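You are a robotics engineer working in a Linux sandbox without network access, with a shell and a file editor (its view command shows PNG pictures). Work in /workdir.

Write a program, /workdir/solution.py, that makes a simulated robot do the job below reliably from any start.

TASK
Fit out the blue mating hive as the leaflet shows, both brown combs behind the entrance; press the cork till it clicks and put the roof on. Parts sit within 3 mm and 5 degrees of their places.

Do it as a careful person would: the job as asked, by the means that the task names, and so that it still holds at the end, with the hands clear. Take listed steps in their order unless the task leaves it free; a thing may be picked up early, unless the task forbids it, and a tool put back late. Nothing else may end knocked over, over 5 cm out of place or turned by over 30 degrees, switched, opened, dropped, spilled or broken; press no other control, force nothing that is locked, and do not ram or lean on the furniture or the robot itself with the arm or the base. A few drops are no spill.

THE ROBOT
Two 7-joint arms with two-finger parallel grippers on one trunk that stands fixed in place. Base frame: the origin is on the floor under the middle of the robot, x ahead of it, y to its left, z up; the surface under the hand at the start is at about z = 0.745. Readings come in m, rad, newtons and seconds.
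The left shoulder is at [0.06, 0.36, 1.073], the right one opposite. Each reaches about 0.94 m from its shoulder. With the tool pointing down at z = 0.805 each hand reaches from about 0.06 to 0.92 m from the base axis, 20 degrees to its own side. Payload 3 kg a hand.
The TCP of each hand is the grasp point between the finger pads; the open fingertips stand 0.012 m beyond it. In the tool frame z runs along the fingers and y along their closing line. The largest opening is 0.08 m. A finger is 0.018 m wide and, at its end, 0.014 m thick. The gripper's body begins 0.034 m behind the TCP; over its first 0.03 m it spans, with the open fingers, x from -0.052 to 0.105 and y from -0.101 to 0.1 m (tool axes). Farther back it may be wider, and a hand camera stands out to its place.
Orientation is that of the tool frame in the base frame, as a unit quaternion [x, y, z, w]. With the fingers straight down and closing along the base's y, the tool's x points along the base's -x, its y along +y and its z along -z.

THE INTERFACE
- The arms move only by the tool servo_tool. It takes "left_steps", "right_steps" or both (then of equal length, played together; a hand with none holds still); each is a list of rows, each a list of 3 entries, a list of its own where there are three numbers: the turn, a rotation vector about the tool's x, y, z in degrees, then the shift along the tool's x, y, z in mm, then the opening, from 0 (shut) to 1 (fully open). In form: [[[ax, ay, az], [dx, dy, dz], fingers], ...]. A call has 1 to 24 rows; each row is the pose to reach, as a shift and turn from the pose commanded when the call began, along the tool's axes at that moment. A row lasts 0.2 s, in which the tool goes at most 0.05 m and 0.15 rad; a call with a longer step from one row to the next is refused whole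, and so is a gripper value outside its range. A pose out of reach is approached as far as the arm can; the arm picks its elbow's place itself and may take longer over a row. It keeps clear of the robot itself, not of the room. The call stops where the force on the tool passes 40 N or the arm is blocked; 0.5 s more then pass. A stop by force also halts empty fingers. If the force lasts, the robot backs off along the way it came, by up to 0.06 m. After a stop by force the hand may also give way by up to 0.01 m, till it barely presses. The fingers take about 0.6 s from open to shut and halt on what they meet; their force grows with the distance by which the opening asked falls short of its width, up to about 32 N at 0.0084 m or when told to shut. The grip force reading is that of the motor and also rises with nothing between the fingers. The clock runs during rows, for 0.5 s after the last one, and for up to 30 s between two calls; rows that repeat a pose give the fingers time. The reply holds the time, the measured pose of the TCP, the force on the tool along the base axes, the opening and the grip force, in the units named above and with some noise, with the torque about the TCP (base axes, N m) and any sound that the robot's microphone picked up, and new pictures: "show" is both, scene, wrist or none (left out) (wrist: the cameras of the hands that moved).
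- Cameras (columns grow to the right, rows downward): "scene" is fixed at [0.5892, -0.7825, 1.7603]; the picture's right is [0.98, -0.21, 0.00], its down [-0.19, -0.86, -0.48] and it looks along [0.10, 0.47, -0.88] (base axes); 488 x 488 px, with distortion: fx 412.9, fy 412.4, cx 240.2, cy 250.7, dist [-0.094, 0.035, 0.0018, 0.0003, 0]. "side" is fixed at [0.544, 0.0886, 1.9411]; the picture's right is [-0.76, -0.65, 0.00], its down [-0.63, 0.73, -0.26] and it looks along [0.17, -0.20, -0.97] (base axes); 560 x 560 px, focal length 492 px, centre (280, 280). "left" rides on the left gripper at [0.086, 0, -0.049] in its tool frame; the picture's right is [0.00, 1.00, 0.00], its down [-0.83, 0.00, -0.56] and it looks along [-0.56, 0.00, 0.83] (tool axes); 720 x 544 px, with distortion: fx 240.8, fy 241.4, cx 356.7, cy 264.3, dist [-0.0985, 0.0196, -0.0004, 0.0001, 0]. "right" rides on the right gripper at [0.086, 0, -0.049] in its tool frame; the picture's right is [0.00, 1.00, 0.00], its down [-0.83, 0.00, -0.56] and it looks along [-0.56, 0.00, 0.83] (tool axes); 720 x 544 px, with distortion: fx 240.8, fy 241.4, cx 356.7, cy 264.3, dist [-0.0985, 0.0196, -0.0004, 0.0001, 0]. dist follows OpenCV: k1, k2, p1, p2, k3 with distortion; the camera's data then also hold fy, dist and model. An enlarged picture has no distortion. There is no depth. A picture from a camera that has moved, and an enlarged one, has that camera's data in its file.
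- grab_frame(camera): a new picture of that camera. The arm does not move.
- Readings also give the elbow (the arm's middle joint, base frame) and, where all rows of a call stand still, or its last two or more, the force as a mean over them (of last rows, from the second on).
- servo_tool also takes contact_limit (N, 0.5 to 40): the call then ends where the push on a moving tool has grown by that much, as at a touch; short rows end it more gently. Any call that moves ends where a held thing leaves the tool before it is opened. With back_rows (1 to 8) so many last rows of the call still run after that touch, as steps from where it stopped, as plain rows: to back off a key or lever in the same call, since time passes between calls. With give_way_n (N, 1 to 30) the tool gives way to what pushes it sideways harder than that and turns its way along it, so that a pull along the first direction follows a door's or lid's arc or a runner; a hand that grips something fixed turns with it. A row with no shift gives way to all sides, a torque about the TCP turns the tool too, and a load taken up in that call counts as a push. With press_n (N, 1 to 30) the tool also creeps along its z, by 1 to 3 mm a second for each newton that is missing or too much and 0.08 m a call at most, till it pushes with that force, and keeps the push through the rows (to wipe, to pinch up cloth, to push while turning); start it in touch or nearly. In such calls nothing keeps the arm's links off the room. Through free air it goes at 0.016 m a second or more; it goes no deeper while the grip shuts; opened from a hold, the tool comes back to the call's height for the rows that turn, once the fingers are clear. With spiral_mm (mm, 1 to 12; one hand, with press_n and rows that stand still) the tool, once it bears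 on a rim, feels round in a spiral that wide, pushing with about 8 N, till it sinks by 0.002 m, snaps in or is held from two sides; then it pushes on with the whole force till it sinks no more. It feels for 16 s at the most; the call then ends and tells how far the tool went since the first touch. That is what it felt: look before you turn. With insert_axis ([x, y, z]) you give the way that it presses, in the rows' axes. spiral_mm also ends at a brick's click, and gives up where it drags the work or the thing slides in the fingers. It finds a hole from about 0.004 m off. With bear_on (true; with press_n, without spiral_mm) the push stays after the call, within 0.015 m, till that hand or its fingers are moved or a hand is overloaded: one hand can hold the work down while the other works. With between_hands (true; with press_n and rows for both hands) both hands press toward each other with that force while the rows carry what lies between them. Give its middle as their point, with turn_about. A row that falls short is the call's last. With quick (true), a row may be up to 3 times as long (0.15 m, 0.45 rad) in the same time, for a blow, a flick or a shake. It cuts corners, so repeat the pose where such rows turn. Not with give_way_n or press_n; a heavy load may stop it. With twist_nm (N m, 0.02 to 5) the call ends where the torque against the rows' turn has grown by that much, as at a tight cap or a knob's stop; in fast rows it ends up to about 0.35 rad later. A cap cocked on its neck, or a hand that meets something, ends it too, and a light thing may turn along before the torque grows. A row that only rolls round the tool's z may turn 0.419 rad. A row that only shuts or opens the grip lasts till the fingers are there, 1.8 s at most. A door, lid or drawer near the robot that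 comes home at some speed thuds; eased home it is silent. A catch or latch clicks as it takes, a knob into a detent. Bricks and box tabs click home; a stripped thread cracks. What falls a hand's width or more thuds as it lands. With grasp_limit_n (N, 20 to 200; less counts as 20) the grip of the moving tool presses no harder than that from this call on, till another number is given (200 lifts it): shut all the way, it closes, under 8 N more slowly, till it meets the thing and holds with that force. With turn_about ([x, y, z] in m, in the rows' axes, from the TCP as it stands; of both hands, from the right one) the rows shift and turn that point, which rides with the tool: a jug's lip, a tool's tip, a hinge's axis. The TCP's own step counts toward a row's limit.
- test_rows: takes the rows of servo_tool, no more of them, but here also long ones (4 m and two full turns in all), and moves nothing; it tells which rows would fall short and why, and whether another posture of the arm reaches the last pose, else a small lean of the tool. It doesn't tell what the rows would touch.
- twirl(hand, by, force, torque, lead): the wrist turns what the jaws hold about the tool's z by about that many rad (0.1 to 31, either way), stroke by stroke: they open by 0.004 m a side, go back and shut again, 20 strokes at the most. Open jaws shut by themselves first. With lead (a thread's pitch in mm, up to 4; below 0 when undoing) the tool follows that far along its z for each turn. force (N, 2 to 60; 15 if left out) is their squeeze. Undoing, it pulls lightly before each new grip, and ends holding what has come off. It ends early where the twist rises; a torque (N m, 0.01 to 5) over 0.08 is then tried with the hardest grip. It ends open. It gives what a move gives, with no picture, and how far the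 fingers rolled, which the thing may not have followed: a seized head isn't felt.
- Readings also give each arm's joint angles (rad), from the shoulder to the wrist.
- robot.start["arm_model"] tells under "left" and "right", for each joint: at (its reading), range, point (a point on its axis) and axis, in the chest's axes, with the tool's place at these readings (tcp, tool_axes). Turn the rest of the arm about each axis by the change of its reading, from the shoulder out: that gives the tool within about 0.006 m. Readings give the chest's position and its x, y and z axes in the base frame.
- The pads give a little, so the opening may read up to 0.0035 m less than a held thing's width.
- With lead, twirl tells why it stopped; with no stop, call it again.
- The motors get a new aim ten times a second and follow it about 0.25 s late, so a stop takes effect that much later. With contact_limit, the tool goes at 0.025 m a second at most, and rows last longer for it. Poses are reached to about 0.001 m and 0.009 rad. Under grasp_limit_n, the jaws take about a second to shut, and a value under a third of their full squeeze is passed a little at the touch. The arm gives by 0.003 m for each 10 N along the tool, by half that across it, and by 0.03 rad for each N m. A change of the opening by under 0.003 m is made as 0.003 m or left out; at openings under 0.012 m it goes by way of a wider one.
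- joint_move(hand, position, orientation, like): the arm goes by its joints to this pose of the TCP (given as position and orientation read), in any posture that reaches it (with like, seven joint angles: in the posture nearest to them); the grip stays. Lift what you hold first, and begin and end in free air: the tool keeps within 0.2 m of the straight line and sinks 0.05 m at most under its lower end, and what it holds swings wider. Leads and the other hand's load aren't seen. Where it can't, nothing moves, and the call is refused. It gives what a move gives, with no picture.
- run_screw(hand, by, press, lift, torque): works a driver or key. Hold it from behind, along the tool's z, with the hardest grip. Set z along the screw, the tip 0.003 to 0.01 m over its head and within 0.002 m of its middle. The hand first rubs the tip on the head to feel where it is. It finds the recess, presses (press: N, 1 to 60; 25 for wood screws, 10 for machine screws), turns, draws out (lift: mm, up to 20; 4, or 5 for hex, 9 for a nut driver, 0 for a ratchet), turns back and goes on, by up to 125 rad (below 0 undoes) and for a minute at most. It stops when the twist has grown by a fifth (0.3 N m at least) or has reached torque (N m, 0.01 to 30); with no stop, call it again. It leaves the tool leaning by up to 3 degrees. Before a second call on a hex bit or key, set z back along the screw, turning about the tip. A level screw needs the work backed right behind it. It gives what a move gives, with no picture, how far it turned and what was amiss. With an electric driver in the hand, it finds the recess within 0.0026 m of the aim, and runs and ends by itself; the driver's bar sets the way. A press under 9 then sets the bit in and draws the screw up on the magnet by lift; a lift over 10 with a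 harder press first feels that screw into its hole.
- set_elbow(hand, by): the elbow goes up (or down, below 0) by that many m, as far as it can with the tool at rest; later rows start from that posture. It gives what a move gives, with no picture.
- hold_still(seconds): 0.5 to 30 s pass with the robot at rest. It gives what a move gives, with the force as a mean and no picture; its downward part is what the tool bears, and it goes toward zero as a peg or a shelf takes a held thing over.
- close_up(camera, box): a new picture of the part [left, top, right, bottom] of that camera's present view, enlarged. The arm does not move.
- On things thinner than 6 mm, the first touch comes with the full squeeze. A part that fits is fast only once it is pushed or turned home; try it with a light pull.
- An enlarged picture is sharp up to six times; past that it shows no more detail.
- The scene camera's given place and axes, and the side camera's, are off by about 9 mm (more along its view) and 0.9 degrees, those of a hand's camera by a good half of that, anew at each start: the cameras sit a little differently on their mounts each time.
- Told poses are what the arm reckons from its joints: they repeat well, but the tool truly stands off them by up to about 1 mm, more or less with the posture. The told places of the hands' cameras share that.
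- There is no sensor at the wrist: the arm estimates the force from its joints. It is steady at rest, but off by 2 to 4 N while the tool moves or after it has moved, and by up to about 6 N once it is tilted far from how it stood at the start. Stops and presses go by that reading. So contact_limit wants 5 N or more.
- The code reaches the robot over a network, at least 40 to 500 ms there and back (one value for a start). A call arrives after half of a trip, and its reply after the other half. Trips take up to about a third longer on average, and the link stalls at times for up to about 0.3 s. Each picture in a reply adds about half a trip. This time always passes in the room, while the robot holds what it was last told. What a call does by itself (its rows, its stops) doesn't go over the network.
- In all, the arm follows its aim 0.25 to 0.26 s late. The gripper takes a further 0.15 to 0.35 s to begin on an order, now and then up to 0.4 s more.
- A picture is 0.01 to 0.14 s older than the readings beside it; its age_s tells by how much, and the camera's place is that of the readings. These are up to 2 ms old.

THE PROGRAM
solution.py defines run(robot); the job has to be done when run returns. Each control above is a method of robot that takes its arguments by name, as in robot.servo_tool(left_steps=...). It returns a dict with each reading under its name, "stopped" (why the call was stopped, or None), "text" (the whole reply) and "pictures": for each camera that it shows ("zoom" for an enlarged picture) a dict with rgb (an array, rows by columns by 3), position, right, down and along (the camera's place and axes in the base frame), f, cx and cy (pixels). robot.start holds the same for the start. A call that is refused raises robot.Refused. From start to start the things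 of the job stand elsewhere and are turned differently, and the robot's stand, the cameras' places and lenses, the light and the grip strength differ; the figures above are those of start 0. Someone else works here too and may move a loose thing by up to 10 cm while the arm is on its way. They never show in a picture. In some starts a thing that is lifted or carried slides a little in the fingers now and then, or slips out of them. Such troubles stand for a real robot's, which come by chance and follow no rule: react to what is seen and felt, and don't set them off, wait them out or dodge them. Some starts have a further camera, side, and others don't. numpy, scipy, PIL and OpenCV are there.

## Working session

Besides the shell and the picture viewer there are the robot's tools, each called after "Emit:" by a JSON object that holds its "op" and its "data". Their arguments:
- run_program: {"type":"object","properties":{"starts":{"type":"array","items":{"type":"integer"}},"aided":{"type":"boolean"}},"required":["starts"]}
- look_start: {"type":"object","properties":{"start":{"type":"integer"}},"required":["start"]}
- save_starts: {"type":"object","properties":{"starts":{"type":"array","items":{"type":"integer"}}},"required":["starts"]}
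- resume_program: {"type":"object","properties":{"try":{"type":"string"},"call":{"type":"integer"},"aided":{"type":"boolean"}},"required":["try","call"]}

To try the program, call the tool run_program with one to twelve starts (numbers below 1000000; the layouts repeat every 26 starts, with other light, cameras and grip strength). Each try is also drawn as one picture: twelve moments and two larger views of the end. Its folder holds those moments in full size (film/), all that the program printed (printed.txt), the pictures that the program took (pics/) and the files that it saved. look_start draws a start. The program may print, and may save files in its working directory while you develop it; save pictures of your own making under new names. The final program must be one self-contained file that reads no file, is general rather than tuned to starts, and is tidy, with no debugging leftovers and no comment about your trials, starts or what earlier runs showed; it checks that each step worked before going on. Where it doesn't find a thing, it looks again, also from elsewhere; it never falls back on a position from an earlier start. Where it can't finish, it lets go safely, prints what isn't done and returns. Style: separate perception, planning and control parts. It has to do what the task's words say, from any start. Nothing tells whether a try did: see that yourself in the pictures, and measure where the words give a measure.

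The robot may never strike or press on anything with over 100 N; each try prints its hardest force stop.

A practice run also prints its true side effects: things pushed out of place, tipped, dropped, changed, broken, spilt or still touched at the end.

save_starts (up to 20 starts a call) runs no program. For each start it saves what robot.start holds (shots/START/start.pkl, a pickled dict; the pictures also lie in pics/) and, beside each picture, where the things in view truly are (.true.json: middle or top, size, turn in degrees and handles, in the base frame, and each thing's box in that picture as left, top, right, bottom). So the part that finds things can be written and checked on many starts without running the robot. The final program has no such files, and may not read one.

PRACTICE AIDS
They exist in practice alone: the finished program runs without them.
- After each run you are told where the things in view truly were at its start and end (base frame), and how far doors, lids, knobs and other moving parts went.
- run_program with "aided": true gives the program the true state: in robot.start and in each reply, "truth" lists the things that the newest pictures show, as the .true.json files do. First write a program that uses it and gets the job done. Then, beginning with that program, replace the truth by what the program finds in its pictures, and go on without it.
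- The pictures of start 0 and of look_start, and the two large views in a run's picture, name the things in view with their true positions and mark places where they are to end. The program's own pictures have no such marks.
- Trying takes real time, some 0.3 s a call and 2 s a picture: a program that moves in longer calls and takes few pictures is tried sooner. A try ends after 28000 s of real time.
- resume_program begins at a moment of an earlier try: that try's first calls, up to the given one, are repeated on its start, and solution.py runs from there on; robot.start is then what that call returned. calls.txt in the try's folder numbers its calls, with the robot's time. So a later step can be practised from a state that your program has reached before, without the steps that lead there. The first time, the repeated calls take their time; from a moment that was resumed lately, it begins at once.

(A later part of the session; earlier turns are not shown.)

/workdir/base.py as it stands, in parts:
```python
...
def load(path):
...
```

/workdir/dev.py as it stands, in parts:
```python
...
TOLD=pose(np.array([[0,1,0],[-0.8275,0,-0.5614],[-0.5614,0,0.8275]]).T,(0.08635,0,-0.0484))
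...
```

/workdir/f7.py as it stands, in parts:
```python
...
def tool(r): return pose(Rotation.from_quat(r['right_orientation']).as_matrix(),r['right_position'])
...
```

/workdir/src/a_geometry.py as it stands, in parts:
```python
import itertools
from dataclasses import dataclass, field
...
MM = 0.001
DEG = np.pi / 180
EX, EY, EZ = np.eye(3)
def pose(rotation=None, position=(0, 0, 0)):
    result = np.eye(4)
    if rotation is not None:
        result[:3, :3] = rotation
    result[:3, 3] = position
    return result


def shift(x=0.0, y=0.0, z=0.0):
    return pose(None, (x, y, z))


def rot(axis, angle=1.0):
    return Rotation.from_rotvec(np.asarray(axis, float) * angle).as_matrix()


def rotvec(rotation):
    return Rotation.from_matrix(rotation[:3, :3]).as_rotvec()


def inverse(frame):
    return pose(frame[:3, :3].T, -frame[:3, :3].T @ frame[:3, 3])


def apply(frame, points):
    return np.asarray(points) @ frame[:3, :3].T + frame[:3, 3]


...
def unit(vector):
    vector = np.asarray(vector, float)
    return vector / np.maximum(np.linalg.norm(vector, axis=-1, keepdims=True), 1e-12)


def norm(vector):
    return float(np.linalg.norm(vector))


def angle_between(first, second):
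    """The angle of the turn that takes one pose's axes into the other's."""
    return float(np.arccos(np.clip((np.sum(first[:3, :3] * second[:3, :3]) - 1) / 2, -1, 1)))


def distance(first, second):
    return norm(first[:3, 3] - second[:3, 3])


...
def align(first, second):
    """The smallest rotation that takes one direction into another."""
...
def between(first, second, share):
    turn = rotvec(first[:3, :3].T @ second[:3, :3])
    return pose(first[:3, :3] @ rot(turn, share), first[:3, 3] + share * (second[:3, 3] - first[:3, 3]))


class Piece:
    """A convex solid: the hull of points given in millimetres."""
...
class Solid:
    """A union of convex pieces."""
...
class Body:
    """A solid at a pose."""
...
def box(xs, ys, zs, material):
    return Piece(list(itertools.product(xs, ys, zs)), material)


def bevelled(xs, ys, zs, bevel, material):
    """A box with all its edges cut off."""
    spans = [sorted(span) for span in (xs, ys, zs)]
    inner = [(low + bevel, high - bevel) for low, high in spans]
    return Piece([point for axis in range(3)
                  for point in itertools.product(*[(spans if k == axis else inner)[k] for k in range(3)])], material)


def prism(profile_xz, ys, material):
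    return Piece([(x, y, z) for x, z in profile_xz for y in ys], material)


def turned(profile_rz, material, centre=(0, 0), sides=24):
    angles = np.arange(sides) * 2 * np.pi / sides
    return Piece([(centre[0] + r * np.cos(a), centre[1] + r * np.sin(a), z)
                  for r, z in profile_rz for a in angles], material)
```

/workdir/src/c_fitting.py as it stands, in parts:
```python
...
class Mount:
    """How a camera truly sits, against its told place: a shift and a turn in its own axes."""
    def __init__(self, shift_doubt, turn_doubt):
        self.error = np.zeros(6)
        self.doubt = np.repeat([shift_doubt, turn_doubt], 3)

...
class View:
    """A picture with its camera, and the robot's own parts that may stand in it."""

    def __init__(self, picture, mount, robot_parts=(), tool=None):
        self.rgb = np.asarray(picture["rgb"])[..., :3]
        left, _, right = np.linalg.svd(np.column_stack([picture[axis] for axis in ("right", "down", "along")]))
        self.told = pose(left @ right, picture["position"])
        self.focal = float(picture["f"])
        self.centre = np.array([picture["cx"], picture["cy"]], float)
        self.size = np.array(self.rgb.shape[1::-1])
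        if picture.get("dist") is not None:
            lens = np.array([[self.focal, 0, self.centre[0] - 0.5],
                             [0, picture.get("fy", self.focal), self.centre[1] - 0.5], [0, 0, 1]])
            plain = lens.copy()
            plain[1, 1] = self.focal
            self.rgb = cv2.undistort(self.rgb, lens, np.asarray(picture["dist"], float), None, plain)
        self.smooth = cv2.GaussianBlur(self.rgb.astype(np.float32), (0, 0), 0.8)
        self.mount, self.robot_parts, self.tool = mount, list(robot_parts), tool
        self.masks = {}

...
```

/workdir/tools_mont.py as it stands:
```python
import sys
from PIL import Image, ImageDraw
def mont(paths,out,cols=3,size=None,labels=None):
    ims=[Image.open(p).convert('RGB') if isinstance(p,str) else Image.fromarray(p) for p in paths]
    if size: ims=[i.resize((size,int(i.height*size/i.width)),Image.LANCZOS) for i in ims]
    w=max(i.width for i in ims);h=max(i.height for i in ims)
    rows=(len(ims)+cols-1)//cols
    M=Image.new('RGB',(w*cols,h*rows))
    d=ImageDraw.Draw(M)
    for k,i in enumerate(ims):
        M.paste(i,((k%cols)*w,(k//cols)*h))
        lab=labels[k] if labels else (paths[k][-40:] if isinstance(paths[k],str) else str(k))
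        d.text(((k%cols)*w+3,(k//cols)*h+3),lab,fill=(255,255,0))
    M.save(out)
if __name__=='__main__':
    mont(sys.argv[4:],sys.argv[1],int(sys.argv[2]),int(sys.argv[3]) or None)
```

View /workdir/v/m.png

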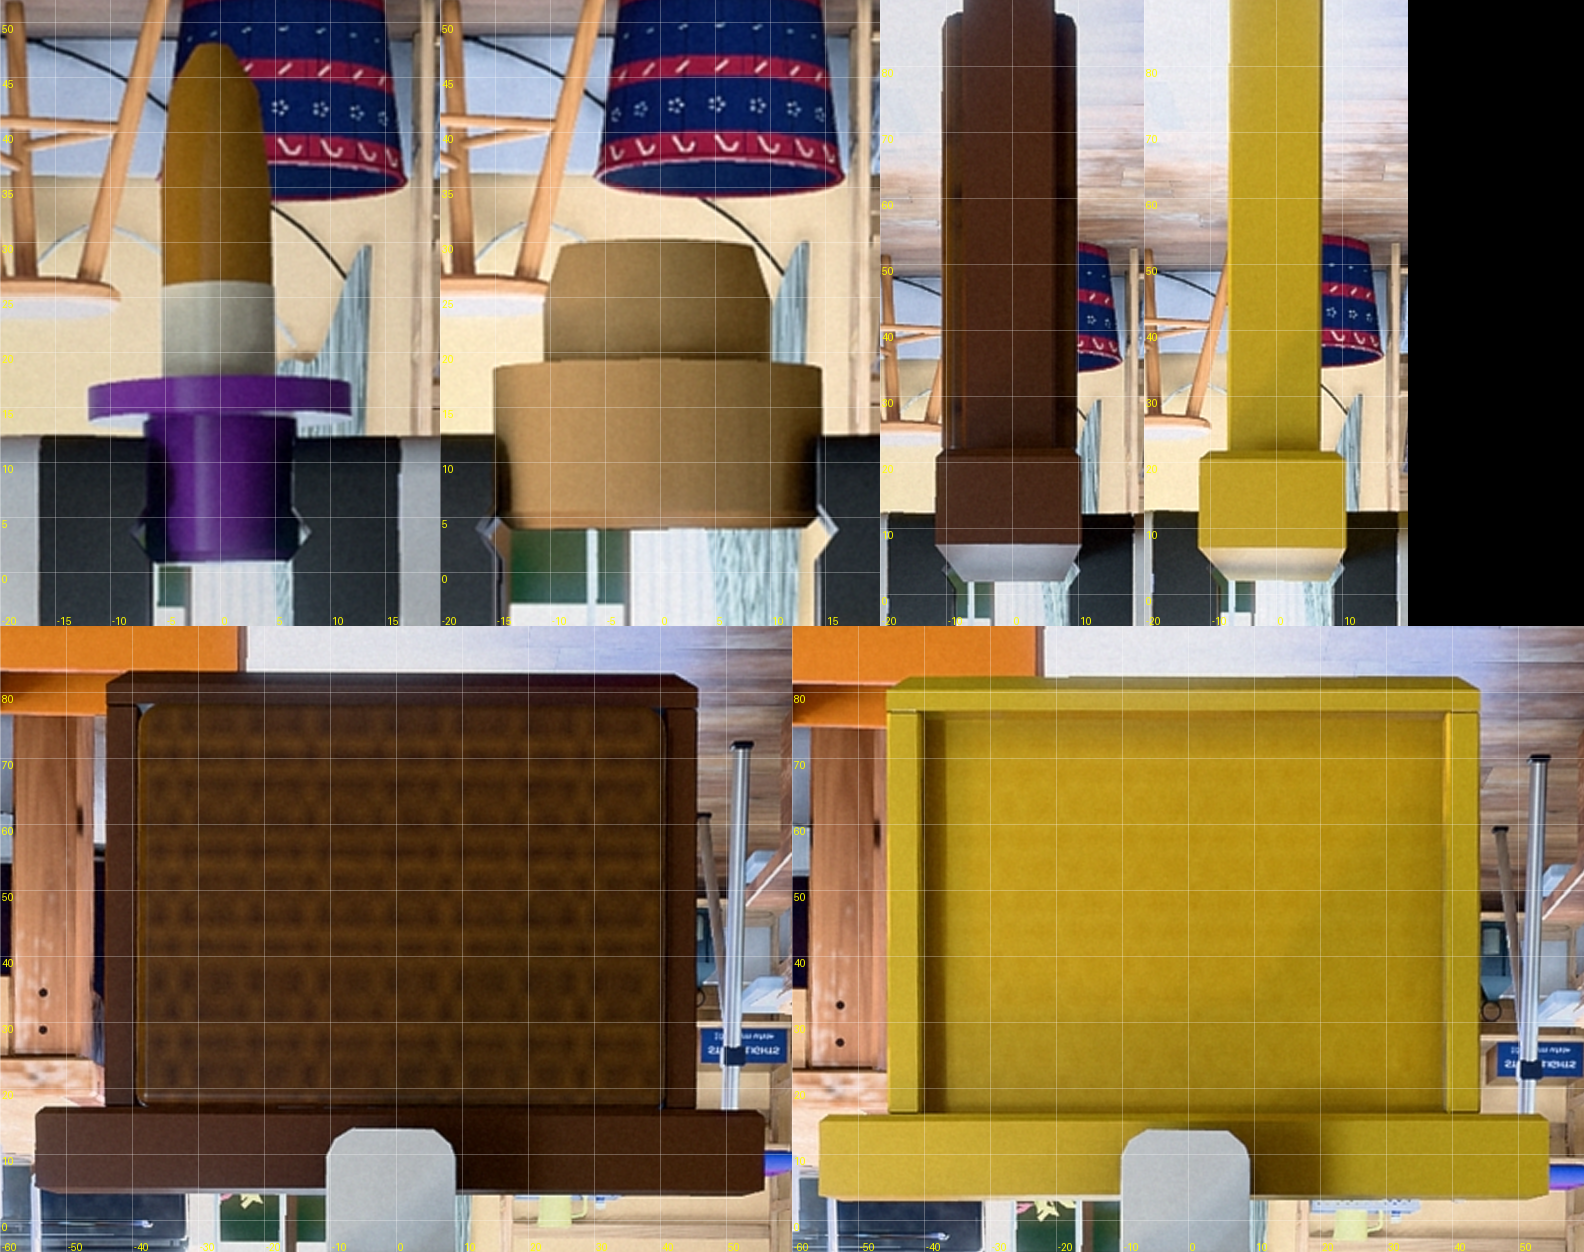

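```bash
cd /workdir && python3 - <<'E'
import pickle
s=pickle.load(open('shots/3/start.pkl','rb'))
for k,v in s.items():
    if k=='pictures':
        for c,p in v.items(): print(c,{a:(b if a!='rgb' else b.shape) for a,b in p.items()})
    elif k=='arm_model':
        print(type(v['left']));print(v['left'])
    elif k=='text': pass
    else: print(k,v)
log=pickle.load(open('runs/006_start12/log.pkl','rb'))
print({k:v for k,v in log[3][1].items() if k not in('pictures','truth')})
E
grep -i -m5 stopped runs/00*/printed.txt | cut -c1-400; head -5 runs/007_start12/calls.txt | cut -c1-200
```

```text
stopped None
time_s 0.0
left_position [0.5821, 0.0318, 1.0677]
left_orientation [0.0, 1.0, 0.0, 0.0]
left_ft_force [0.0, 0.0, 0.0]
left_wrist_torque [0.0, 0.0, 0.0]
left_width 0.08
left_finger_force 0.0
left_joint angles [0.476, 0.209, 0.091, 1.806, -0.021, 1.126, 0.574]
left_elbow [0.186, 0.2861, 1.365]
right_position [0.2816, -0.7166, 1.0849]
right_orientation [0.0, 1.0, 0.0, 0.0]
right_ft_force [0.0, 0.0, 0.0]
right_wrist_torque [0.0, 0.0, 0.0]
right_width 0.08
right_finger_force 0.1
right_joint angles [-1.004, -0.4, -0.009, 2.45, -0.003, 1.091, -1.011]
right_elbow [0.0339, -0.321, 1.396]
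chest position [0.0001, 0.0001, 1.0731]
chest axes [[1.0, -0.0004, 0.0], [0.0004, 1.0, 0.0], [0.0, 0.0, 1.0]]
scene {'position': array([ 0.3889, -0.927 ,  1.7267]), 'right': array([ 0.8839, -0.4676,  0.    ]), 'down': array([-0.3578, -0.6763, -0.6439]), 'along': array([ 0.3011,  0.5692, -0.7651]), 'f': 562.2, 'cx': 240.2, 'cy': 250.7, 'fy': 561.4, 'dist': array([-0.094 ,  0.035 ,  0.0018,  0.0003,  0.    ]), 'model': 'radial', 'age_s': 0.04, 'rgb': (488, 488, 3)}
right {'position': array([ 0.1956, -0.7158,  1.1331]), 'right': array([0.0018, 1.    , 0.0015]), 'down': array([ 0.8273, -0.0023,  0.5619]), 'along': array([ 5.619e-01,  2.000e-04, -8.273e-01]), 'f': 240.8, 'cx': 356.7, 'cy': 264.3, 'fy': 241.4, 'dist': array([-0.0985,  0.0196, -0.0004,  0.0001,  0.    ]), 'model': 'radial', 'age_s': 0.021, 'rgb': (544, 720, 3)}
left {'position': array([0.4948, 0.0319, 1.1159]), 'right': array([1.6e-03, 1.0e+00, 9.0e-04]), 'down': array([ 0.8272, -0.0018,  0.5619]), 'along': array([ 5.619e-01, -1.000e-04, -8.272e-01]), 'f': 240.8, 'cx': 356.7, 'cy': 264.3, 'fy': 241.4, 'dist': array([-0.0985,  0.0196, -0.0004,  0.0001,  0.    ]), 'model': 'radial', 'age_s': 0.042, 'rgb': (544, 720, 3)}
side {'position': array([0.3749, 0.0525, 1.9791]), 'right': array([-0.4167, -0.9091,  0.    ]), 'down': array([-0.825 ,  0.3781, -0.42  ]), 'along': array([ 0.3818, -0.175 , -0.9075]), 'f': 540.7, 'cx': 280.0, 'cy': 280.0, 'age_s': 0.049, 'rgb': (560, 560, 3)}
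<class 'dict'>
{'at': [0.47717, 0.20926, 0.09041, 1.80624, -0.02077, 1.12609, 0.57439], 'range': [[-2.86234, 2.86234], [-1.72788, 1.72788], [-2.86234, 2.86234], [0.10472, 3.03687], [-2.86234, 2.86234], [-0.57596, 3.12414], [-3.64774, 2.07694]], 'point': [[0.06, 0.36, 0.0], [0.06, 0.36, 0.0], [0.1183, 0.3298, 0.3091], [0.1863, 0.2863, 0.292], [0.5081, 0.0801, 0.2016], [0.5081, 0.0801, 0.2016], [0.582, 0.0322, 0.0947]], 'axis': [[0.0, 0.0, -1.0], [0.4592, 0.8883, 0.0], [-0.1846, 0.0954, -0.9782], [0.5358, 0.8441, -0.0188], [-0.7581, 0.4908, 0.4294], [0.5434, 0.8395, 0.0], [-0.0007, 0.0005, 1.0]], 'slides': [False, False, False, False, False, False, False], 'tcp': [0.5821, 0.0321, -0.0053], 'tool_axes': [[-1.0, 0.0001, -0.0007], [0.0001, 1.0, -0.0005], [0.0007, -0.0005, -1.0]]}
{'right_position': [0.6007, -0.1995, 1.0316], 'right_orientation': [-0.001, 1.0, 0.001, -0.001], 'right_ft_force': [-0.2, -0.4, 0.9], 'right_wrist_torque': [0.06, 0.08, 0.14], 'right_width': 0.0, 'right_finger_force': 19.6, 'right_joint angles': [-0.344, 0.11, 0.648, 2.063, -0.077, 0.995, 0.342], 'right_elbow': [0.171, -0.3471, 1.3801], "right joints allow a turn about the tool's z of": [1.745, -4.538]}
runs/002_start0/printed.txt:{'stopped': None, 'text': None, 'time_s': 0.0, 'left_position': [0.6332, 0.1181, 1.0382], 'left_orientation': [0.001, 1.0, 0.0, 0.0], 'left_ft_force': [0.0, 0.0, 0.0], 'left_wrist_torque': [0.0, 0.0, 0.0], 'left_width': 0.0799, 'left_finger_force': 0.0, 'left_joint angles': [0.323, 0.25, 0.082, 1.826, -0.023, 1.066, 0.414], 'left_elbow': [0.208, 0.303, 1.359], 'right_po
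runs/005_start12/printed.txt:0 [0.5497, -0.021, 1.0004] [-0.001, 1.0, 0.0, 0.003] 0.0801 dict_keys(['stopped', 'text', '2.38 times; it has an f, cx and cy of its own', 'pictures'])
runs/006_start12/printed.txt:stopped stopped in row 3 (right hand): the force on the tool changed by as much as was asked; the commanded pose now lies on the row's line, as far along as the tool got
runs/006_start12/printed.txt:gate (21.7, [0.6467, -0.3662, 0.8208], [0.5, 0.1, 3.9], 0.0277, 0.1, "stopped in row 3 (right hand): the force on the tool changed by as much as was asked; the commanded pose now lies on the row's line, as far along as the tool got", ["right joints allow a turn about the tool's z of: [2.793, -4.189]", "stopped in row 3 (right hand): the force on the tool changed by as 
runs/006_start12/printed.txt:stopped stopped in row 1 (right hand): the force on the tool passed its limit at 52 N (the readings are from after the stop); the commanded pose is now the measured one
runs/006_start12/printed.txt: shut (23.6, [0.6511, -0.3659, 0.8207], [0.5, 0.2, 4.1], 0.0073, 0.2, 'stopped in row 1 (right hand): the force on the tool passed its limit at 52 N (the readings are from after the stop); the commanded pose is now the measured one', ["right joints allow a turn about the tool's z of: [2.793, -4.189]", 'stopped in row 1 (right hand): the force on the tool passed its lim
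runs/006_start12/printed.txt:stopped stopped in row 2 (right hand): the force on the tool changed by as much as was asked; the commanded pose now lies on the row's line, as far along as the tool got
runs/007_start12/printed.txt:stopped stopped in row 1 (right hand): the force on the tool changed by as much as was asked; the commanded pose now lies on the row's line, as far along as the tool got
runs/007_start12/printed.txt:(57.6, [0.6934, -0.2133, 0.8497], [1.2, -0.3, 1.2], [-0.21, 0.18, 0.39], 0.0048, 26.4, 'stopped in row 1 (right hand): the force on the tool changed')
runs/007_start12/printed.txt:{'stopped': None, 'text': 'right hand would fall short: row 1 (row 1: the arm is stretched; short by 0.253 m and 0.0 rad; no clear posture reaches the last pose from here)', 'right hand would fall short': 'row 1 (row 1: the arm is stretched; short by 0.253 m and 0.0 rad; no clear posture reaches the last pose from here)', 'truth': [{'name': 'mating hive body', 'centre'
1 3.9 s servo_tool
2 5.9 s servo_tool
3 7.5 s hold_still
4 9.0 s hold_still
5 10.5 s hold_still
```

```bash
cd /workdir && python3 - <<'E'
from dev import *
for k in range(0,13,2):
    s=pickle.load(open(f'shots/{k}/start.pkl','rb'));out=[]
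    for h in('left','right'):
        T=pose(Rotation.from_quat(s[h+'_orientation']).as_matrix(),s[h+'_position']);v=View(s['pictures'][h],Mount(1,1))
        D=inverse(TOLD)@inverse(T)@v.told;out.append(f"{(D[:3,3]*1000).round(1)} {(rotvec(D)/DEG).round(2)} f{s['pictures'][h]['f']} {s[h+'_position']}")
    print(k,*out)
print(s['arm_model']['right']['range'])
E
grep -A0 '^\[' runs/007_start12/printed.txt | head -3
```

```text
0 [-0.5  1.   0.6] [-0.01 -0.01 -0.05] f240.8 [0.6332, 0.1181, 1.0382] [-0.4 -0.1 -0.1] [ 0.03 -0.04  0.01] f240.8 [0.5566, -0.3796, 1.038]
2 [ 0.1 -0.2 -0.5] [-0.11 -0.1   0.05] f240.8 [0.4087, 0.0355, 1.0621] [0.4 0.3 0.5] [-0.07 -0.09  0.09] f240.8 [0.5032, -0.4761, 1.0456]
4 [ 0.7  0.7 -0.1] [-0.09  0.03 -0.01] f240.8 [0.4848, 0.0116, 1.0961] [-0.1  0.7  0.3] [-0.13  0.03 -0.01] f240.8 [0.2493, -0.7347, 1.0723]
6 [0.8 1.1 0.8] [-0.14  0.02  0.  ] f240.8 [0.6099, 0.1107, 1.042] [-0.6  1.1  0.6] [-0.05  0.03  0.06] f240.8 [0.306, -0.6997, 1.0749]
8 [-0.4 -0.5 -0.2] [-0.07  0.08  0.03] f240.8 [0.4075, 0.0478, 1.0479] [ 0.2 -0.2  0.2] [-0.07  0.01 -0.04] f240.8 [0.3007, -0.7037, 1.0828]
10 [-0.4  1.2  1. ] [-0.1   0.02 -0.05] f240.8 [0.6587, 0.1869, 1.1082] [-0.7  0.2  0.3] [-0.17  0.    0.01] f240.8 [0.2985, -0.7054, 1.067]
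12 [-0.8  0.5  0. ] [ 0.03 -0.    0.09] f240.8 [0.5041, 0.1238, 1.1118] [-0.2  0.  -0.1] [ 0.   -0.04 -0.  ] f240.8 [0.2887, -0.7119, 1.0151]
[[-2.86234, 2.86234], [-1.72788, 1.72788], [-2.86234, 2.86234], [0.10472, 3.03687], [-2.86234, 2.86234], [-0.57596, 3.12414], [-3.64774, 2.07694]]
[ 86.2995244   -0.27559905 -48.5004756 ] [-0.56090133 -0.000934    0.82789867]
--
[ 8.64280319e+01 -6.21567973e-03 -4.82299208e+01] [-5.61569082e-01  7.34192635e-04  8.27496174e-01]
```

```bash
cd /workdir && cat > src/b_models.py <<'E'
# ======================================================================================
# Models: the things of the job and the gripper (millimetres, origin at the bottom's middle)
# ======================================================================================

TABLE = 0.745
BOARD = 12 * MM
ROUND = 24          # turns about its axis that stand for a round thing's

# material: hue, hue spread, saturation from which it begins to count and from which it counts fully
COLOURS = {
    "blue": (205, 28, (0.10, 0.22)),
    "red": (2, 11, (0.55, 0.72)),
    "purple": (275, 28, (0.35, 0.55)),
    "green": (130, 35, (0.30, 0.45)),
    "yellow": (50, 10, (0.55, 0.70)),
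    "orange": (29, 11, (0.72, 0.85)),
}

SLOTS_X = (-95, -63, -31, 1, 33)
EXCLUDER_X, FEEDER_X, ENTRANCE_X = 52, 85, -47
RACK_X, RACK_Y = (-63, -20, 23, 66, 109), 65


def hive_solid():
    pieces = [box((-119, 119), (-59.7, 59.7), (0, 8), "blue"),
              box((ENTRANCE_X - 40, ENTRANCE_X + 40), (-85, -59.7), (1.5, 7.7), "blue")]
    gaps = [(x - 9.7, x + 9.7) for x in SLOTS_X] + [(EXCLUDER_X - 2.7, EXCLUDER_X + 2.7)]
    ends = [-111.5, *itertools.chain(*gaps), 111.5]
    for side in (-1, 1):
        pieces += [box((-119, 119), (side * 48, side * 59.7), (0, 81.7), "blue"),
                   box((-119, 119), (side * 55, side * 59.7), (0, 100), "blue"),
                   box((side * 111.5, side * 119), (-59.7, 59.7), (0, 94.5), "blue"),
                   box((side * 114.4, side * 119), (-59.7, 59.7), (0, 100), "blue"),
                   box((ENTRANCE_X + side * 21, ENTRANCE_X + side * 25.8), (-68, -59.7), (7.7, 39.2), "steel"),
                   box((ENTRANCE_X + side * 15, ENTRANCE_X + side * 21), (-68, -64.7), (7.7, 39.2), "steel")]
        pieces += [box((EXCLUDER_X + way * 2.7, EXCLUDER_X + way * 6.3), (side * 42, side * 48), (8, 85.2), "wood")
                   for way in (-1, 1)]
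        for start, end in zip(ends[::2], ends[1::2]):
            tops = (start + 2 * (start > ends[0]), end - 2 * (end < ends[-1]))
            profile = [*itertools.product((start, end), (81.7, 90.4)), *((x, 94.5) for x in tops)]
            pieces.append(prism(profile, (side * 48, side * 55), "wood"))
    return Solid(pieces)


def feeder_solid():
    pieces = [box((-25, 25), (-46.5, 46.5), (0, 2), "orange")]
    for side in (-1, 1):
        pieces += [box((side * 23, side * 25), (-46.5, 46.5), (0, 84), "orange"),
                   box((-25, 25), (side * 44.5, side * 46.5), (0, 84), "orange")]
    return Solid(pieces)


def frame_solid(colour, comb_half):
    pieces = [box((-9, 9), (-53.5, 53.5), (66, 78), colour), box((-6, 6), (-44, 44), (0, 4), colour),
              box((-comb_half, comb_half), (-39.5, 39.5), (4, 66), colour)]
    return Solid(pieces + [box((-6, 6), (side * 39.5, side * 44), (0, 66), colour) for side in (-1, 1)])


def cover_solid():
    holes = [turned([(radius, 5), (radius, 6.02)], "hole", (x, 0)) for x, radius in ((ENTRANCE_X, 6.1), (FEEDER_X, 11))]
    return Solid([box((-113, 113), (-53.5, 53.5), (0, 6), "amber"),
                  bevelled((-10, 45), (-7, 7), (5.9, 20), 2, "handle"), *holes])


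def frame_board_solid():
    pieces = [box((-140, 140), (-135, 135), (0, 12), "wood"),
              box((-116, -50), (-122.5, -92.5), (12, 27), "wood"),
              box((-132, -34), (-64.5, -25.5), (12, 46), "wood"),
              box((-130, -102), (RACK_Y - 55, RACK_Y + 55), (12, 35), "wood")]
    for side in (-1, 1):
        rail = (RACK_Y + side * 48, RACK_Y + side * 58)
        pieces += [box((-84, 131), rail, (74, 86), "wood"),
                   box((-84, 131), (RACK_Y + side * 55, RACK_Y + side * 58), (86, 90), "wood"),
                   box((-84, -74), rail, (12, 74), "wood"), box((121, 131), rail, (12, 74), "wood")]
    return Solid(pieces)


@functools.lru_cache(maxsize=None)
def finger_solid(opening_mm):
    pieces = []
    for side in (-1, 1):
        def across(*ys):
            return [side * (opening_mm / 2 + y) for y in ys]
        pieces += [prism([(x * half, z) for half, z in ((9.3, -7.5), (9.3, 9), (6.5, 11.8)) for x in (-1, 1)],
                         across(0, 15.3), "robot"),
                   Piece([(x * half, y, z) for half, ys, z in ((9.5, (1, 16), -7), (11, (12, 27), -23))
                          for x in (-1, 1) for y in across(*ys)], "robot"),
                   box((-11, 11), across(10, 27), (-36, -23), "robot")]
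    return Solid(pieces)


PALM = Solid([
    Piece([(x * half, y, z) for half, z in ((21, -34), (31, -65), (31, -112)) for x in (-1, 1) for y in (-102, 102)],
          "robot"),
    box((-53, -20), (-14, 14), (-84, -46), "robot"),
    Piece([(x, y, z) for x, z in ((76, -51), (112, -51), (112, -85), (30, -105), (30, -85)) for y in (-15, 15)],
          "lens"),
    box((-25, 25), (-105, 95), (-160, -112), "robot"),
    turned([(48, -112), (55, -260)], "robot", sides=12)])


def gripper_solid(opening):
    pieces = [piece for piece in PALM.pieces if piece.material == "robot"]
    return Solid([*finger_solid(round(opening / MM)).pieces, *pieces])


@dataclass
class Site:
    """A place where the pads can hold a thing: its middle, the closing line, the width and a cost."""
    point: tuple
    closing: np.ndarray
    width: float
    cost: float = 0.0


def all_round(height, width, cost=0.0):
    return [Site((0, 0, height), rot(EZ, angle) @ EX, width, cost) for angle in np.arange(0, np.pi, 2 * np.pi / ROUND)]


@dataclass(eq=False)
class Kind:
    solid: Solid
    colour: str = None      # by which it is found; without one, by the edges of its level faces
    spins: int = 1          # equal turns about z that leave it as it was
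    sites: list = ()
    rests: tuple = (EZ,)    # its own directions that may point up when it is set down
    entry: float = 0.0      # how far above its seat it meets the narrowest place
    drop: float = 0.0       # how far it may slide into its seat by itself
    lid: bool = False       # hides its seat from the camera


def frame_kind(colour, comb_half):
    sites = [Site((0, 0, 72), EX, 18)] + [
        site for side in (-1, 1) for site in (Site((0, side * 25, 72), EX, 18, 1), Site((0, side * 54, 72), EZ, 12, 2),
                                              Site((0, side * 25, 2), EX, 2 * max(comb_half, 6), 3))]
    return Kind(frame_solid(colour, comb_half), colour, 2, sites, (), 18 * MM, 20 * MM)


BROWN_COMB, YELLOW_FRAME = frame_kind("brown", 8.5), frame_kind("yellow", 1)

KINDS = {
    "hive": Kind(hive_solid(), "blue", sites=[
        Site((x, side * 53.85, 91), EY, 11.7, abs(x) / 30) for x in (-15, 17) for side in (-1, 1)] + [
        Site((0, side * 57.35, 103), EY, 4.7, 2) for side in (-1, 1)]),
    "frame board": Kind(frame_board_solid(), "wood"),
    "roof board": Kind(Solid([box((-135, 135), (-145, 145), (0, 12), "wood")]), spins=2),
    "feeder": Kind(feeder_solid(), "orange", 2, [
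        site for side in (-1, 1) for site in (Site((side * 24, 0, 78), EX, 2), Site((0, side * 45.5, 78), EY, 2, 1))] + [
        Site((0, y, z), EX, 50, 1) for y in (-30, 0, 30) for z in (15, 72)], entry=86.5 * MM, drop=4 * MM),
    "fondant": Kind(Solid([bevelled((-18, 18), (-39, 39), (0, 66), 2.5, "white")]), "white", 2, [
        Site((0, 0, 58), EX, 36), Site((0, 0, 8), EX, 36, 1)] + [
        site for side in (-1, 1) for site in (Site((0, side * 29, 48), EX, 36, 1), Site((side * 9, 0, 33), EZ, 66, 1))],
        (EZ, EY, -EY), 82 * MM, 45 * MM),
    "excluder": Kind(Solid([box((-2, 2), (-47, 47), (0, 84), "green")]), "green", 2, [Site((0, 0, 78), EX, 4)] + [
        Site((0, side * 40, z), EX, 4, 2) for side in (-1, 1) for z in (8, 42, 76)] + [Site((0, 0, 6), EX, 4, 2)],
        (), 77.2 * MM, 16 * MM),
    "brown comb 1": BROWN_COMB, "brown comb 2": BROWN_COMB,
    "yellow frame 1": YELLOW_FRAME, "yellow frame 2": YELLOW_FRAME, "yellow frame 3": YELLOW_FRAME,
    "gate": Kind(Solid([box((-20, 20), (-2, 2), (0, 52), "red"), bevelled((-8, 8), (-19, -1.9), (36, 52), 2, "red")]),
                 "red", 1, [Site((0, -12.5, 45), EX, 16), Site((0, 0, 8), EY, 4, 1)] + [
                     Site((0, 0, z), EX, 40, 0.5) for z in (12, 22, 42)] + [
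                     site for side in (-1, 1) for site in (Site((side * 13, 0, 18), EY, 4, 1),
                                                           Site((side * 13, 0, 26), EZ, 52, 1.5))],
                 (-EY,), 31.2 * MM, 16 * MM),
    "inner cover": Kind(cover_solid(), None, 1, [Site((1, 0, 13), EY, 14), Site((18, 0, 13), EY, 14, 1)],
                        entry=5.5 * MM, drop=2 * MM, lid=True),
    "cell holder": Kind(Solid([turned([(2, 0), (4.3, 5), (5, 12), (5, 22)], "wax"), turned([(5, 22), (5, 30)], "cup"),
                               turned([(11.8, 30), (11.8, 33)], "purple"),
                               turned([(6.7, 33), (6.7, 46), (5.7, 47)], "purple")]), "purple", ROUND,
                        all_round(41, 13.4) + all_round(31.5, 23.6, 3), (), 30 * MM, 10 * MM),
    "cork": Kind(Solid([turned([(8.7, 0), (10.2, 5), (10.2, 11)], "cork"),
                        turned([(14.9, 11), (14.9, 24.5), (13.4, 26)], "cork")]), None, ROUND,
                 all_round(20, 29.8) + all_round(4, 20.4, 2), (EZ,), 11 * MM, 0),
    "roof": Kind(Solid([box((-127.2, 127.2), (-68, 68), (0, 43), "grey"), box((-128, 128), (-69, 69), (43, 44), "tin"),
                        bevelled((-45, 45), (-8, 8), (43.9, 63), 3, "handle")]), None, 2,
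                 [Site((0, 0, 54), EY, 16)] + [Site((side * 18, 0, 54), EY, 16, 1.5) for side in (-1, 1)],
                 entry=22 * MM, drop=2 * MM, lid=True),
}


def at_mm(x, y, z):
    return shift(x * MM, y * MM, z * MM)


# The leaflet's steps: the part, what it goes into, and its place there.
LEAFLET = [
    ("feeder", "hive", at_mm(FEEDER_X, 0, 8)),
    ("fondant", "feeder", at_mm(0, 0, 2)),
    ("excluder", "hive", at_mm(EXCLUDER_X, 0, 8)),
    ("brown comb 1", "hive", at_mm(SLOTS_X[1], 0, 16)),
    ("brown comb 2", "hive", at_mm(SLOTS_X[2], 0, 16)),
    ("yellow frame 1", "hive", at_mm(SLOTS_X[0], 0, 16)),
    ("yellow frame 2", "hive", at_mm(SLOTS_X[3], 0, 16)),
    ("yellow frame 3", "hive", at_mm(SLOTS_X[4], 0, 16)),
    ("gate", "hive", at_mm(ENTRANCE_X, -62.2, 8)),
    ("inner cover", "hive", at_mm(0, 0, 94.5)),
    ("cell holder", "inner cover", at_mm(ENTRANCE_X, 0, -24)),
    ("cork", "inner cover", at_mm(FEEDER_X, 0, -5)),
    ("roof", "hive", at_mm(0, 0, 80)),
]

# The stands on the frame board, where the parts are looked for first.
RACK = [at_mm(x, RACK_Y, 20) for x in RACK_X]
STANDS = {
    KINDS["excluder"]: [at_mm(-116, RACK_Y, 12)],
    BROWN_COMB: RACK,
    YELLOW_FRAME: RACK,
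    KINDS["gate"]: [at_mm(-83, -107, 12) @ pose(rot(EZ, turn) @ rot(EX, 3 * DEG)) for turn in (0, np.pi)],
    KINDS["cell holder"]: [at_mm(-55, -45, 16)],
    KINDS["cork"]: [at_mm(-111, -45, 35)],
}


def body_of(name, at):
    return Body(name, KINDS[name].solid, at)


def spins_of(name, at):
    """All poses in which the thing looks and works as it does at this one."""
    count = KINDS[name].spins
    return [at @ pose(rot(EZ, 2 * np.pi * k / count)) for k in range(count)]
E
sed -i 's/^import itertools/import functools\nimport itertools/' src/a_geometry.py
cat > src/f_kinematics.py <<'E'
# ======================================================================================
# Planning, part 1: what the arms can reach, and paths for the tool
# ======================================================================================

DOWN = np.diag([-1.0, 1, -1])
MOST_TWIST = 150 * DEG


def wrap(angle):
    return (angle + np.pi) % (2 * np.pi) - np.pi


def tool_pose(position, heading, direction=-EZ):
    """The tool pointing in a direction; at heading 0 and straight down, its camera looks ahead."""
    return pose(align(-EZ, direction) @ rot(EZ, heading) @ DOWN, position)


def heading_of(tools):
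    return np.arctan2(-tools[..., 1, 0] - tools[..., 0, 1], tools[..., 1, 1] - tools[..., 0, 0])


def lean_of(tools):
    return np.arccos(np.clip(-tools[..., 2, 2], -1, 1))


def capped(vectors, longest):
    return vectors * np.minimum(1, longest / np.maximum(np.linalg.norm(vectors, axis=-1, keepdims=True), 1e-9))


class Chain:
    """The joints of one arm."""

    def __init__(self, start, side):
        model, chest = start["arm_model"][side], pose(np.array(start["chest axes"]).T, start["chest position"])
        self.points, self.axes = apply(chest, model["point"]), unit(np.array(model["axis"]) @ chest[:3, :3].T)
        self.tool = chest @ pose(Rotation.from_matrix(np.array(model["tool_axes"]).T).as_matrix(), model["tcp"])
        self.at, limits = np.array(model["at"]), np.array(model["range"])
        self.low, self.high = limits[:, 0] + 0.1, limits[:, 1] - 0.1
        self.shoulder = self.points[0]
        self.middle_twist = (heading_of(self.tool) - self.bearing(self.tool[:3, 3])
                             + np.sign(self.axes[6, 2]) * (limits[6].mean() - self.at[6]))

    def bearing(self, points):
        return np.arctan2(points[..., 1] - self.shoulder[1], points[..., 0] - self.shoulder[0])

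    def span(self, points):
        return np.linalg.norm((points - self.shoulder)[..., :2], axis=-1)

    def twist(self, tools):
        """How far the wrist's last joint stands off the middle of its range."""
        return wrap(heading_of(tools) - self.bearing(tools[..., :3, 3]) - self.middle_twist)

    def forward(self, joints):
        """The tool's axes and place, and each joint's axis and point, for many postures."""
        turn, offset, axes, points = np.tile(np.eye(3), (len(joints), 1, 1)), np.zeros((len(joints), 3)), [], []
        for axis, point, change in zip(self.axes, self.points, (joints - self.at).T):
            axes.append(turn @ axis)
            points.append(turn @ point + offset)
            turn = turn @ Rotation.from_rotvec(change[:, None] * axis).as_matrix()
            offset = points[-1] - turn @ point
        return turn @ self.tool[:3, :3], turn @ self.tool[:3, 3] + offset, np.stack(axes, 1), np.stack(points, 1)

    def solve(self, tools, spare=6 * MM):
        """Which of these tool poses the arm can take with some reach to spare, and its joints' points there."""
        goals = tools[:, :3, 3] + spare * unit(tools[:, :3, 3] - 0.2 * tools[:, :3, 2] - self.shoulder)
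        joints = np.tile(self.at, (len(tools), 1))
        joints[:, 0] += np.sign(self.axes[0, 2]) * (self.bearing(goals) - self.bearing(self.tool[:3, 3]))
        joints[:, 6] += np.sign(self.axes[6, 2]) * (self.twist(tools) - self.twist(self.tool))
        willing = np.array([1, 1, 0.4, 1, 1, 1, 1])
        for _ in range(30):
            turn, place, axes, points = self.forward(np.clip(joints, self.low, self.high, out=joints))
            miss = goals - place
            slant = Rotation.from_matrix(tools[:, :3, :3] @ turn.transpose(0, 2, 1)).as_rotvec()
            jacobian = np.concatenate([np.cross(axes, place[:, None] - points), 0.3 * axes], axis=2) * willing[:, None]
            error = np.hstack([capped(miss, 0.06), 0.3 * capped(slant, 0.2)])
            pull = np.linalg.solve(jacobian.transpose(0, 2, 1) @ jacobian + 3e-4 * np.eye(6), error[..., None])
            joints += capped((jacobian @ pull)[..., 0] * willing, 0.5)
        close = (np.linalg.norm(miss, axis=1) < 1 * MM) & (np.linalg.norm(slant, axis=1) < 0.4 * DEG)
        return close & (np.abs(self.twist(tools)) < MOST_TWIST), points

    def sweep(self, start, end, pivot=np.zeros(3)):
        """A way between two tool poses that turns within the wrist's range, the pivot going straight."""
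        ends = np.array([start, end])
        first, last = self.twist(ends) + self.bearing(ends[:, :3, 3]) + self.middle_twist

        def at(share):
            direction = (1 - share) * start[:3, 2] + share * end[:3, 2]
            result = tool_pose((1 - share) * apply(start, pivot) + share * apply(end, pivot),
                               first + share * (last - first), direction)
            return result @ shift(*-pivot)
        return at


def eased(way, stride=40 * MM):
    """Rows along a way (a function from 0..1 to poses) that start and end gently."""
    samples = [way(share) for share in np.linspace(0, 1, 13)]
    longest = max(max(distance(a, b) / stride, angle_between(a, b) / 0.125) for a, b in zip(samples, samples[1:]))
    count = int(np.ceil(1.5 * 12 * longest)) + 1
    return [way(share * share * (3 - 2 * share)) for share in np.arange(1, count + 1) / count]


def line(start, end, stride=30 * MM):
    return eased(functools.partial(between, start, end), stride)


def creep(start, end, stride):
    """Rows at an even pace."""
    count = int(np.ceil(max(distance(start, end) / stride, angle_between(start, end) / (1.5 * DEG), 1)))
    return [between(start, end, k / count) for k in range(1, count + 1)]
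E
cat > src/h_arm.py <<'E'
# ======================================================================================
# Control, part 1: one arm with its gripper and camera
# ======================================================================================

WIDEST = 80 * MM
MOST_ROWS = 24
CAMERA_ON_TOOL = pose(np.array([[0, 1, 0], [-0.8275, 0, -0.5614], [-0.5614, 0, 0.8275]]).T, (0.08635, 0, -0.0484))


class Setback(Exception):
    """A step went wrong in a way that another try may mend."""


class Arm:
    def __init__(self, robot, side):
        self.robot, self.side = robot, side
        self.chain = Chain(robot.start, side)
        self.lens = robot.start["pictures"][side]
        self.mount = Mount((4 * MM, 4 * MM, 8 * MM), 0.6 * DEG)
        self.read(robot.start)
        self.aim, self.opening = self.tool, self.width
        self.held = None        # a Body in the tool's frame
        self.grasp = None

    def read(self, reply):
        turn = Rotation.from_quat(reply[self.side + "_orientation"]).as_matrix()
        self.tool = pose(turn, reply[self.side + "_position"])
        self.width = reply[self.side + "_width"]
        self.force = np.array(reply[self.side + "_ft_force"])
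        self.reply = reply

    @property
    def gripper(self):
        return Body("gripper", gripper_solid(self.width), self.tool)

    @property
    def load(self):
        return self.held.at(self.tool @ self.held.pose) if self.held else None

    @property
    def holding(self):
        """Whether the jaws stand as far apart as the thing between them is wide."""
        return self.held is not None and abs(self.width - self.grasp.width) < min(4 * MM, 0.75 * self.grasp.width)

    def play(self, poses, **options):
        """Lead the tool through these poses; tells whether it was stopped on the way."""
        for first in range(0, len(poses), MOST_ROWS):
            part, back = poses[first:first + MOST_ROWS], inverse(self.aim)
            rows = [[(rotvec(back @ step) / DEG).tolist(), ((back @ step)[:3, 3] / MM).tolist(),
                     float(self.opening / WIDEST)] for step in part]
            try:
                self.read(self.robot.servo_tool(**{self.side + "_steps": rows}, **options))
            except self.robot.Refused as refusal:
                raise Setback(f"the {self.side} arm refused a move: {refusal}") from refusal
            short = distance(self.tool, part[-1]) > 8 * MM or angle_between(self.tool, part[-1]) > 4 * DEG
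            if self.reply["stopped"] or short:
                self.aim = self.tool
                return True
            self.aim = part[-1]
        return False

    def move(self, poses):
        """A move through free air."""
        if self.play(poses):
            raise Setback(f"the {self.side} arm did not get there: {self.reply['stopped'] or 'out of reach'}")

    def feel(self, poses, limit=8):
        """A slow move that ends at a touch; tells whether there was one."""
        return self.play(poses, contact_limit=limit)

    def set_fingers(self, opening):
        self.opening = float(np.clip(opening, 0, WIDEST))
        self.play([self.aim])

    def look(self, points=None, margin=12 * MM):
        """An enlarged picture around these points, or of all that lies above the fingers."""
        size = np.array(self.lens["rgb"].shape[1::-1])
        low, high = size * (0.16, 0), size * (0.84, 0.68)
        if points is not None:
            local = apply(inverse(self.tool @ CAMERA_ON_TOOL @ self.mount.correction), points)
            flat = capped(local[:, :2] / np.maximum(local[:, 2:], 0.01), 1.6)
            radius = (flat ** 2).sum(1, keepdims=True)
            bend = self.lens.get("dist", (0, 0))
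            pixels = self.lens["f"] * flat * (1 + bend[0] * radius + bend[1] * radius ** 2)
            pixels += (self.lens["cx"], self.lens["cy"])
            rim = self.lens["f"] * margin / max(np.median(local[:, 2]), 0.05)
            low, high = np.clip(pixels.min(0) - rim, 0, size), np.clip(pixels.max(0) + rim, 0, size)
        half = np.maximum((high - low) / 2, size / 12)
        middle = np.clip((low + high) / 2, half, size - half)
        corners = [int(value) for value in (*(middle - half), *(middle + half))]
        view = View(self.robot.close_up(camera=self.side, box=corners)["pictures"]["zoom"], self.mount)
        self.tool = view.told @ inverse(CAMERA_ON_TOOL)
        view.robot_parts = [self.gripper]
        return view
E
python3 - <<'E'
import re
s=open('/workdir/src/c_fitting.py').read()
s=s.replace("self.doubt = np.repeat([shift_doubt, turn_doubt], 3)","self.doubt = np.r_[shift_doubt, [turn_doubt] * 3]")
s=s.replace("def __init__(self, picture, mount, robot_parts=(), tool=None):","def __init__(self, picture, mount):")
s=s.replace("self.mount, self.robot_parts, self.tool = mount, list(robot_parts), tool\n        self.masks = {}","self.mount, self.robot_parts, self.masks = mount, [], {}")
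open('/workdir/src/c_fitting.py','w').write(s)
E
cat > build.py <<'E'
"""python3 build.py [tail.py ...]: joins src/*.py (and development tails) into solution.py"""
import glob,sys
parts=[open(f).read().strip('\n') for f in sorted(glob.glob('/workdir/src/*.py'))+sys.argv[1:]]
text='\n\n\n'.join(parts)+'\n';compile(text,'solution.py','exec')
open('/workdir/solution.py','w').write(text);print(text.count('\n'),'lines')
E
python3 - <<'E'
import sys;sys.path.insert(0,'/workdir')
from dev import *
s=pickle.load(open('/workdir/shots/3/start.pkl','rb'))
for side in('left','right'):
    c=Chain(s,side);print(side,c.middle_twist/DEG)
    for lean in(0,15,30,45,60):
        rs=np.arange(.7,.95,.002);T=np.array([tool_pose(c.shoulder*[1,1,0]+[r,0,.82],0,rot(EY,-lean*DEG)@-EZ) for r in rs])
        t=time.time();ok,_=c.solve(T);print(lean,rs[ok].max() if ok.any() else None,ok.sum(),round(time.time()-t,3))
E
```

```text
left -45.78546818388573
0 0.8 51 0.021
15 0.8480000000000001 75 0.021
30 0.8840000000000001 93 0.021
45 0.9020000000000001 102 0.02
60 0.8980000000000001 42 0.02
right 45.15432844375041
0 0.8 51 0.02
15 0.8480000000000001 75 0.02
30 0.8840000000000001 93 0.02
45 0.9020000000000001 102 0.02
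60 0.9000000000000001 43 0.02
```

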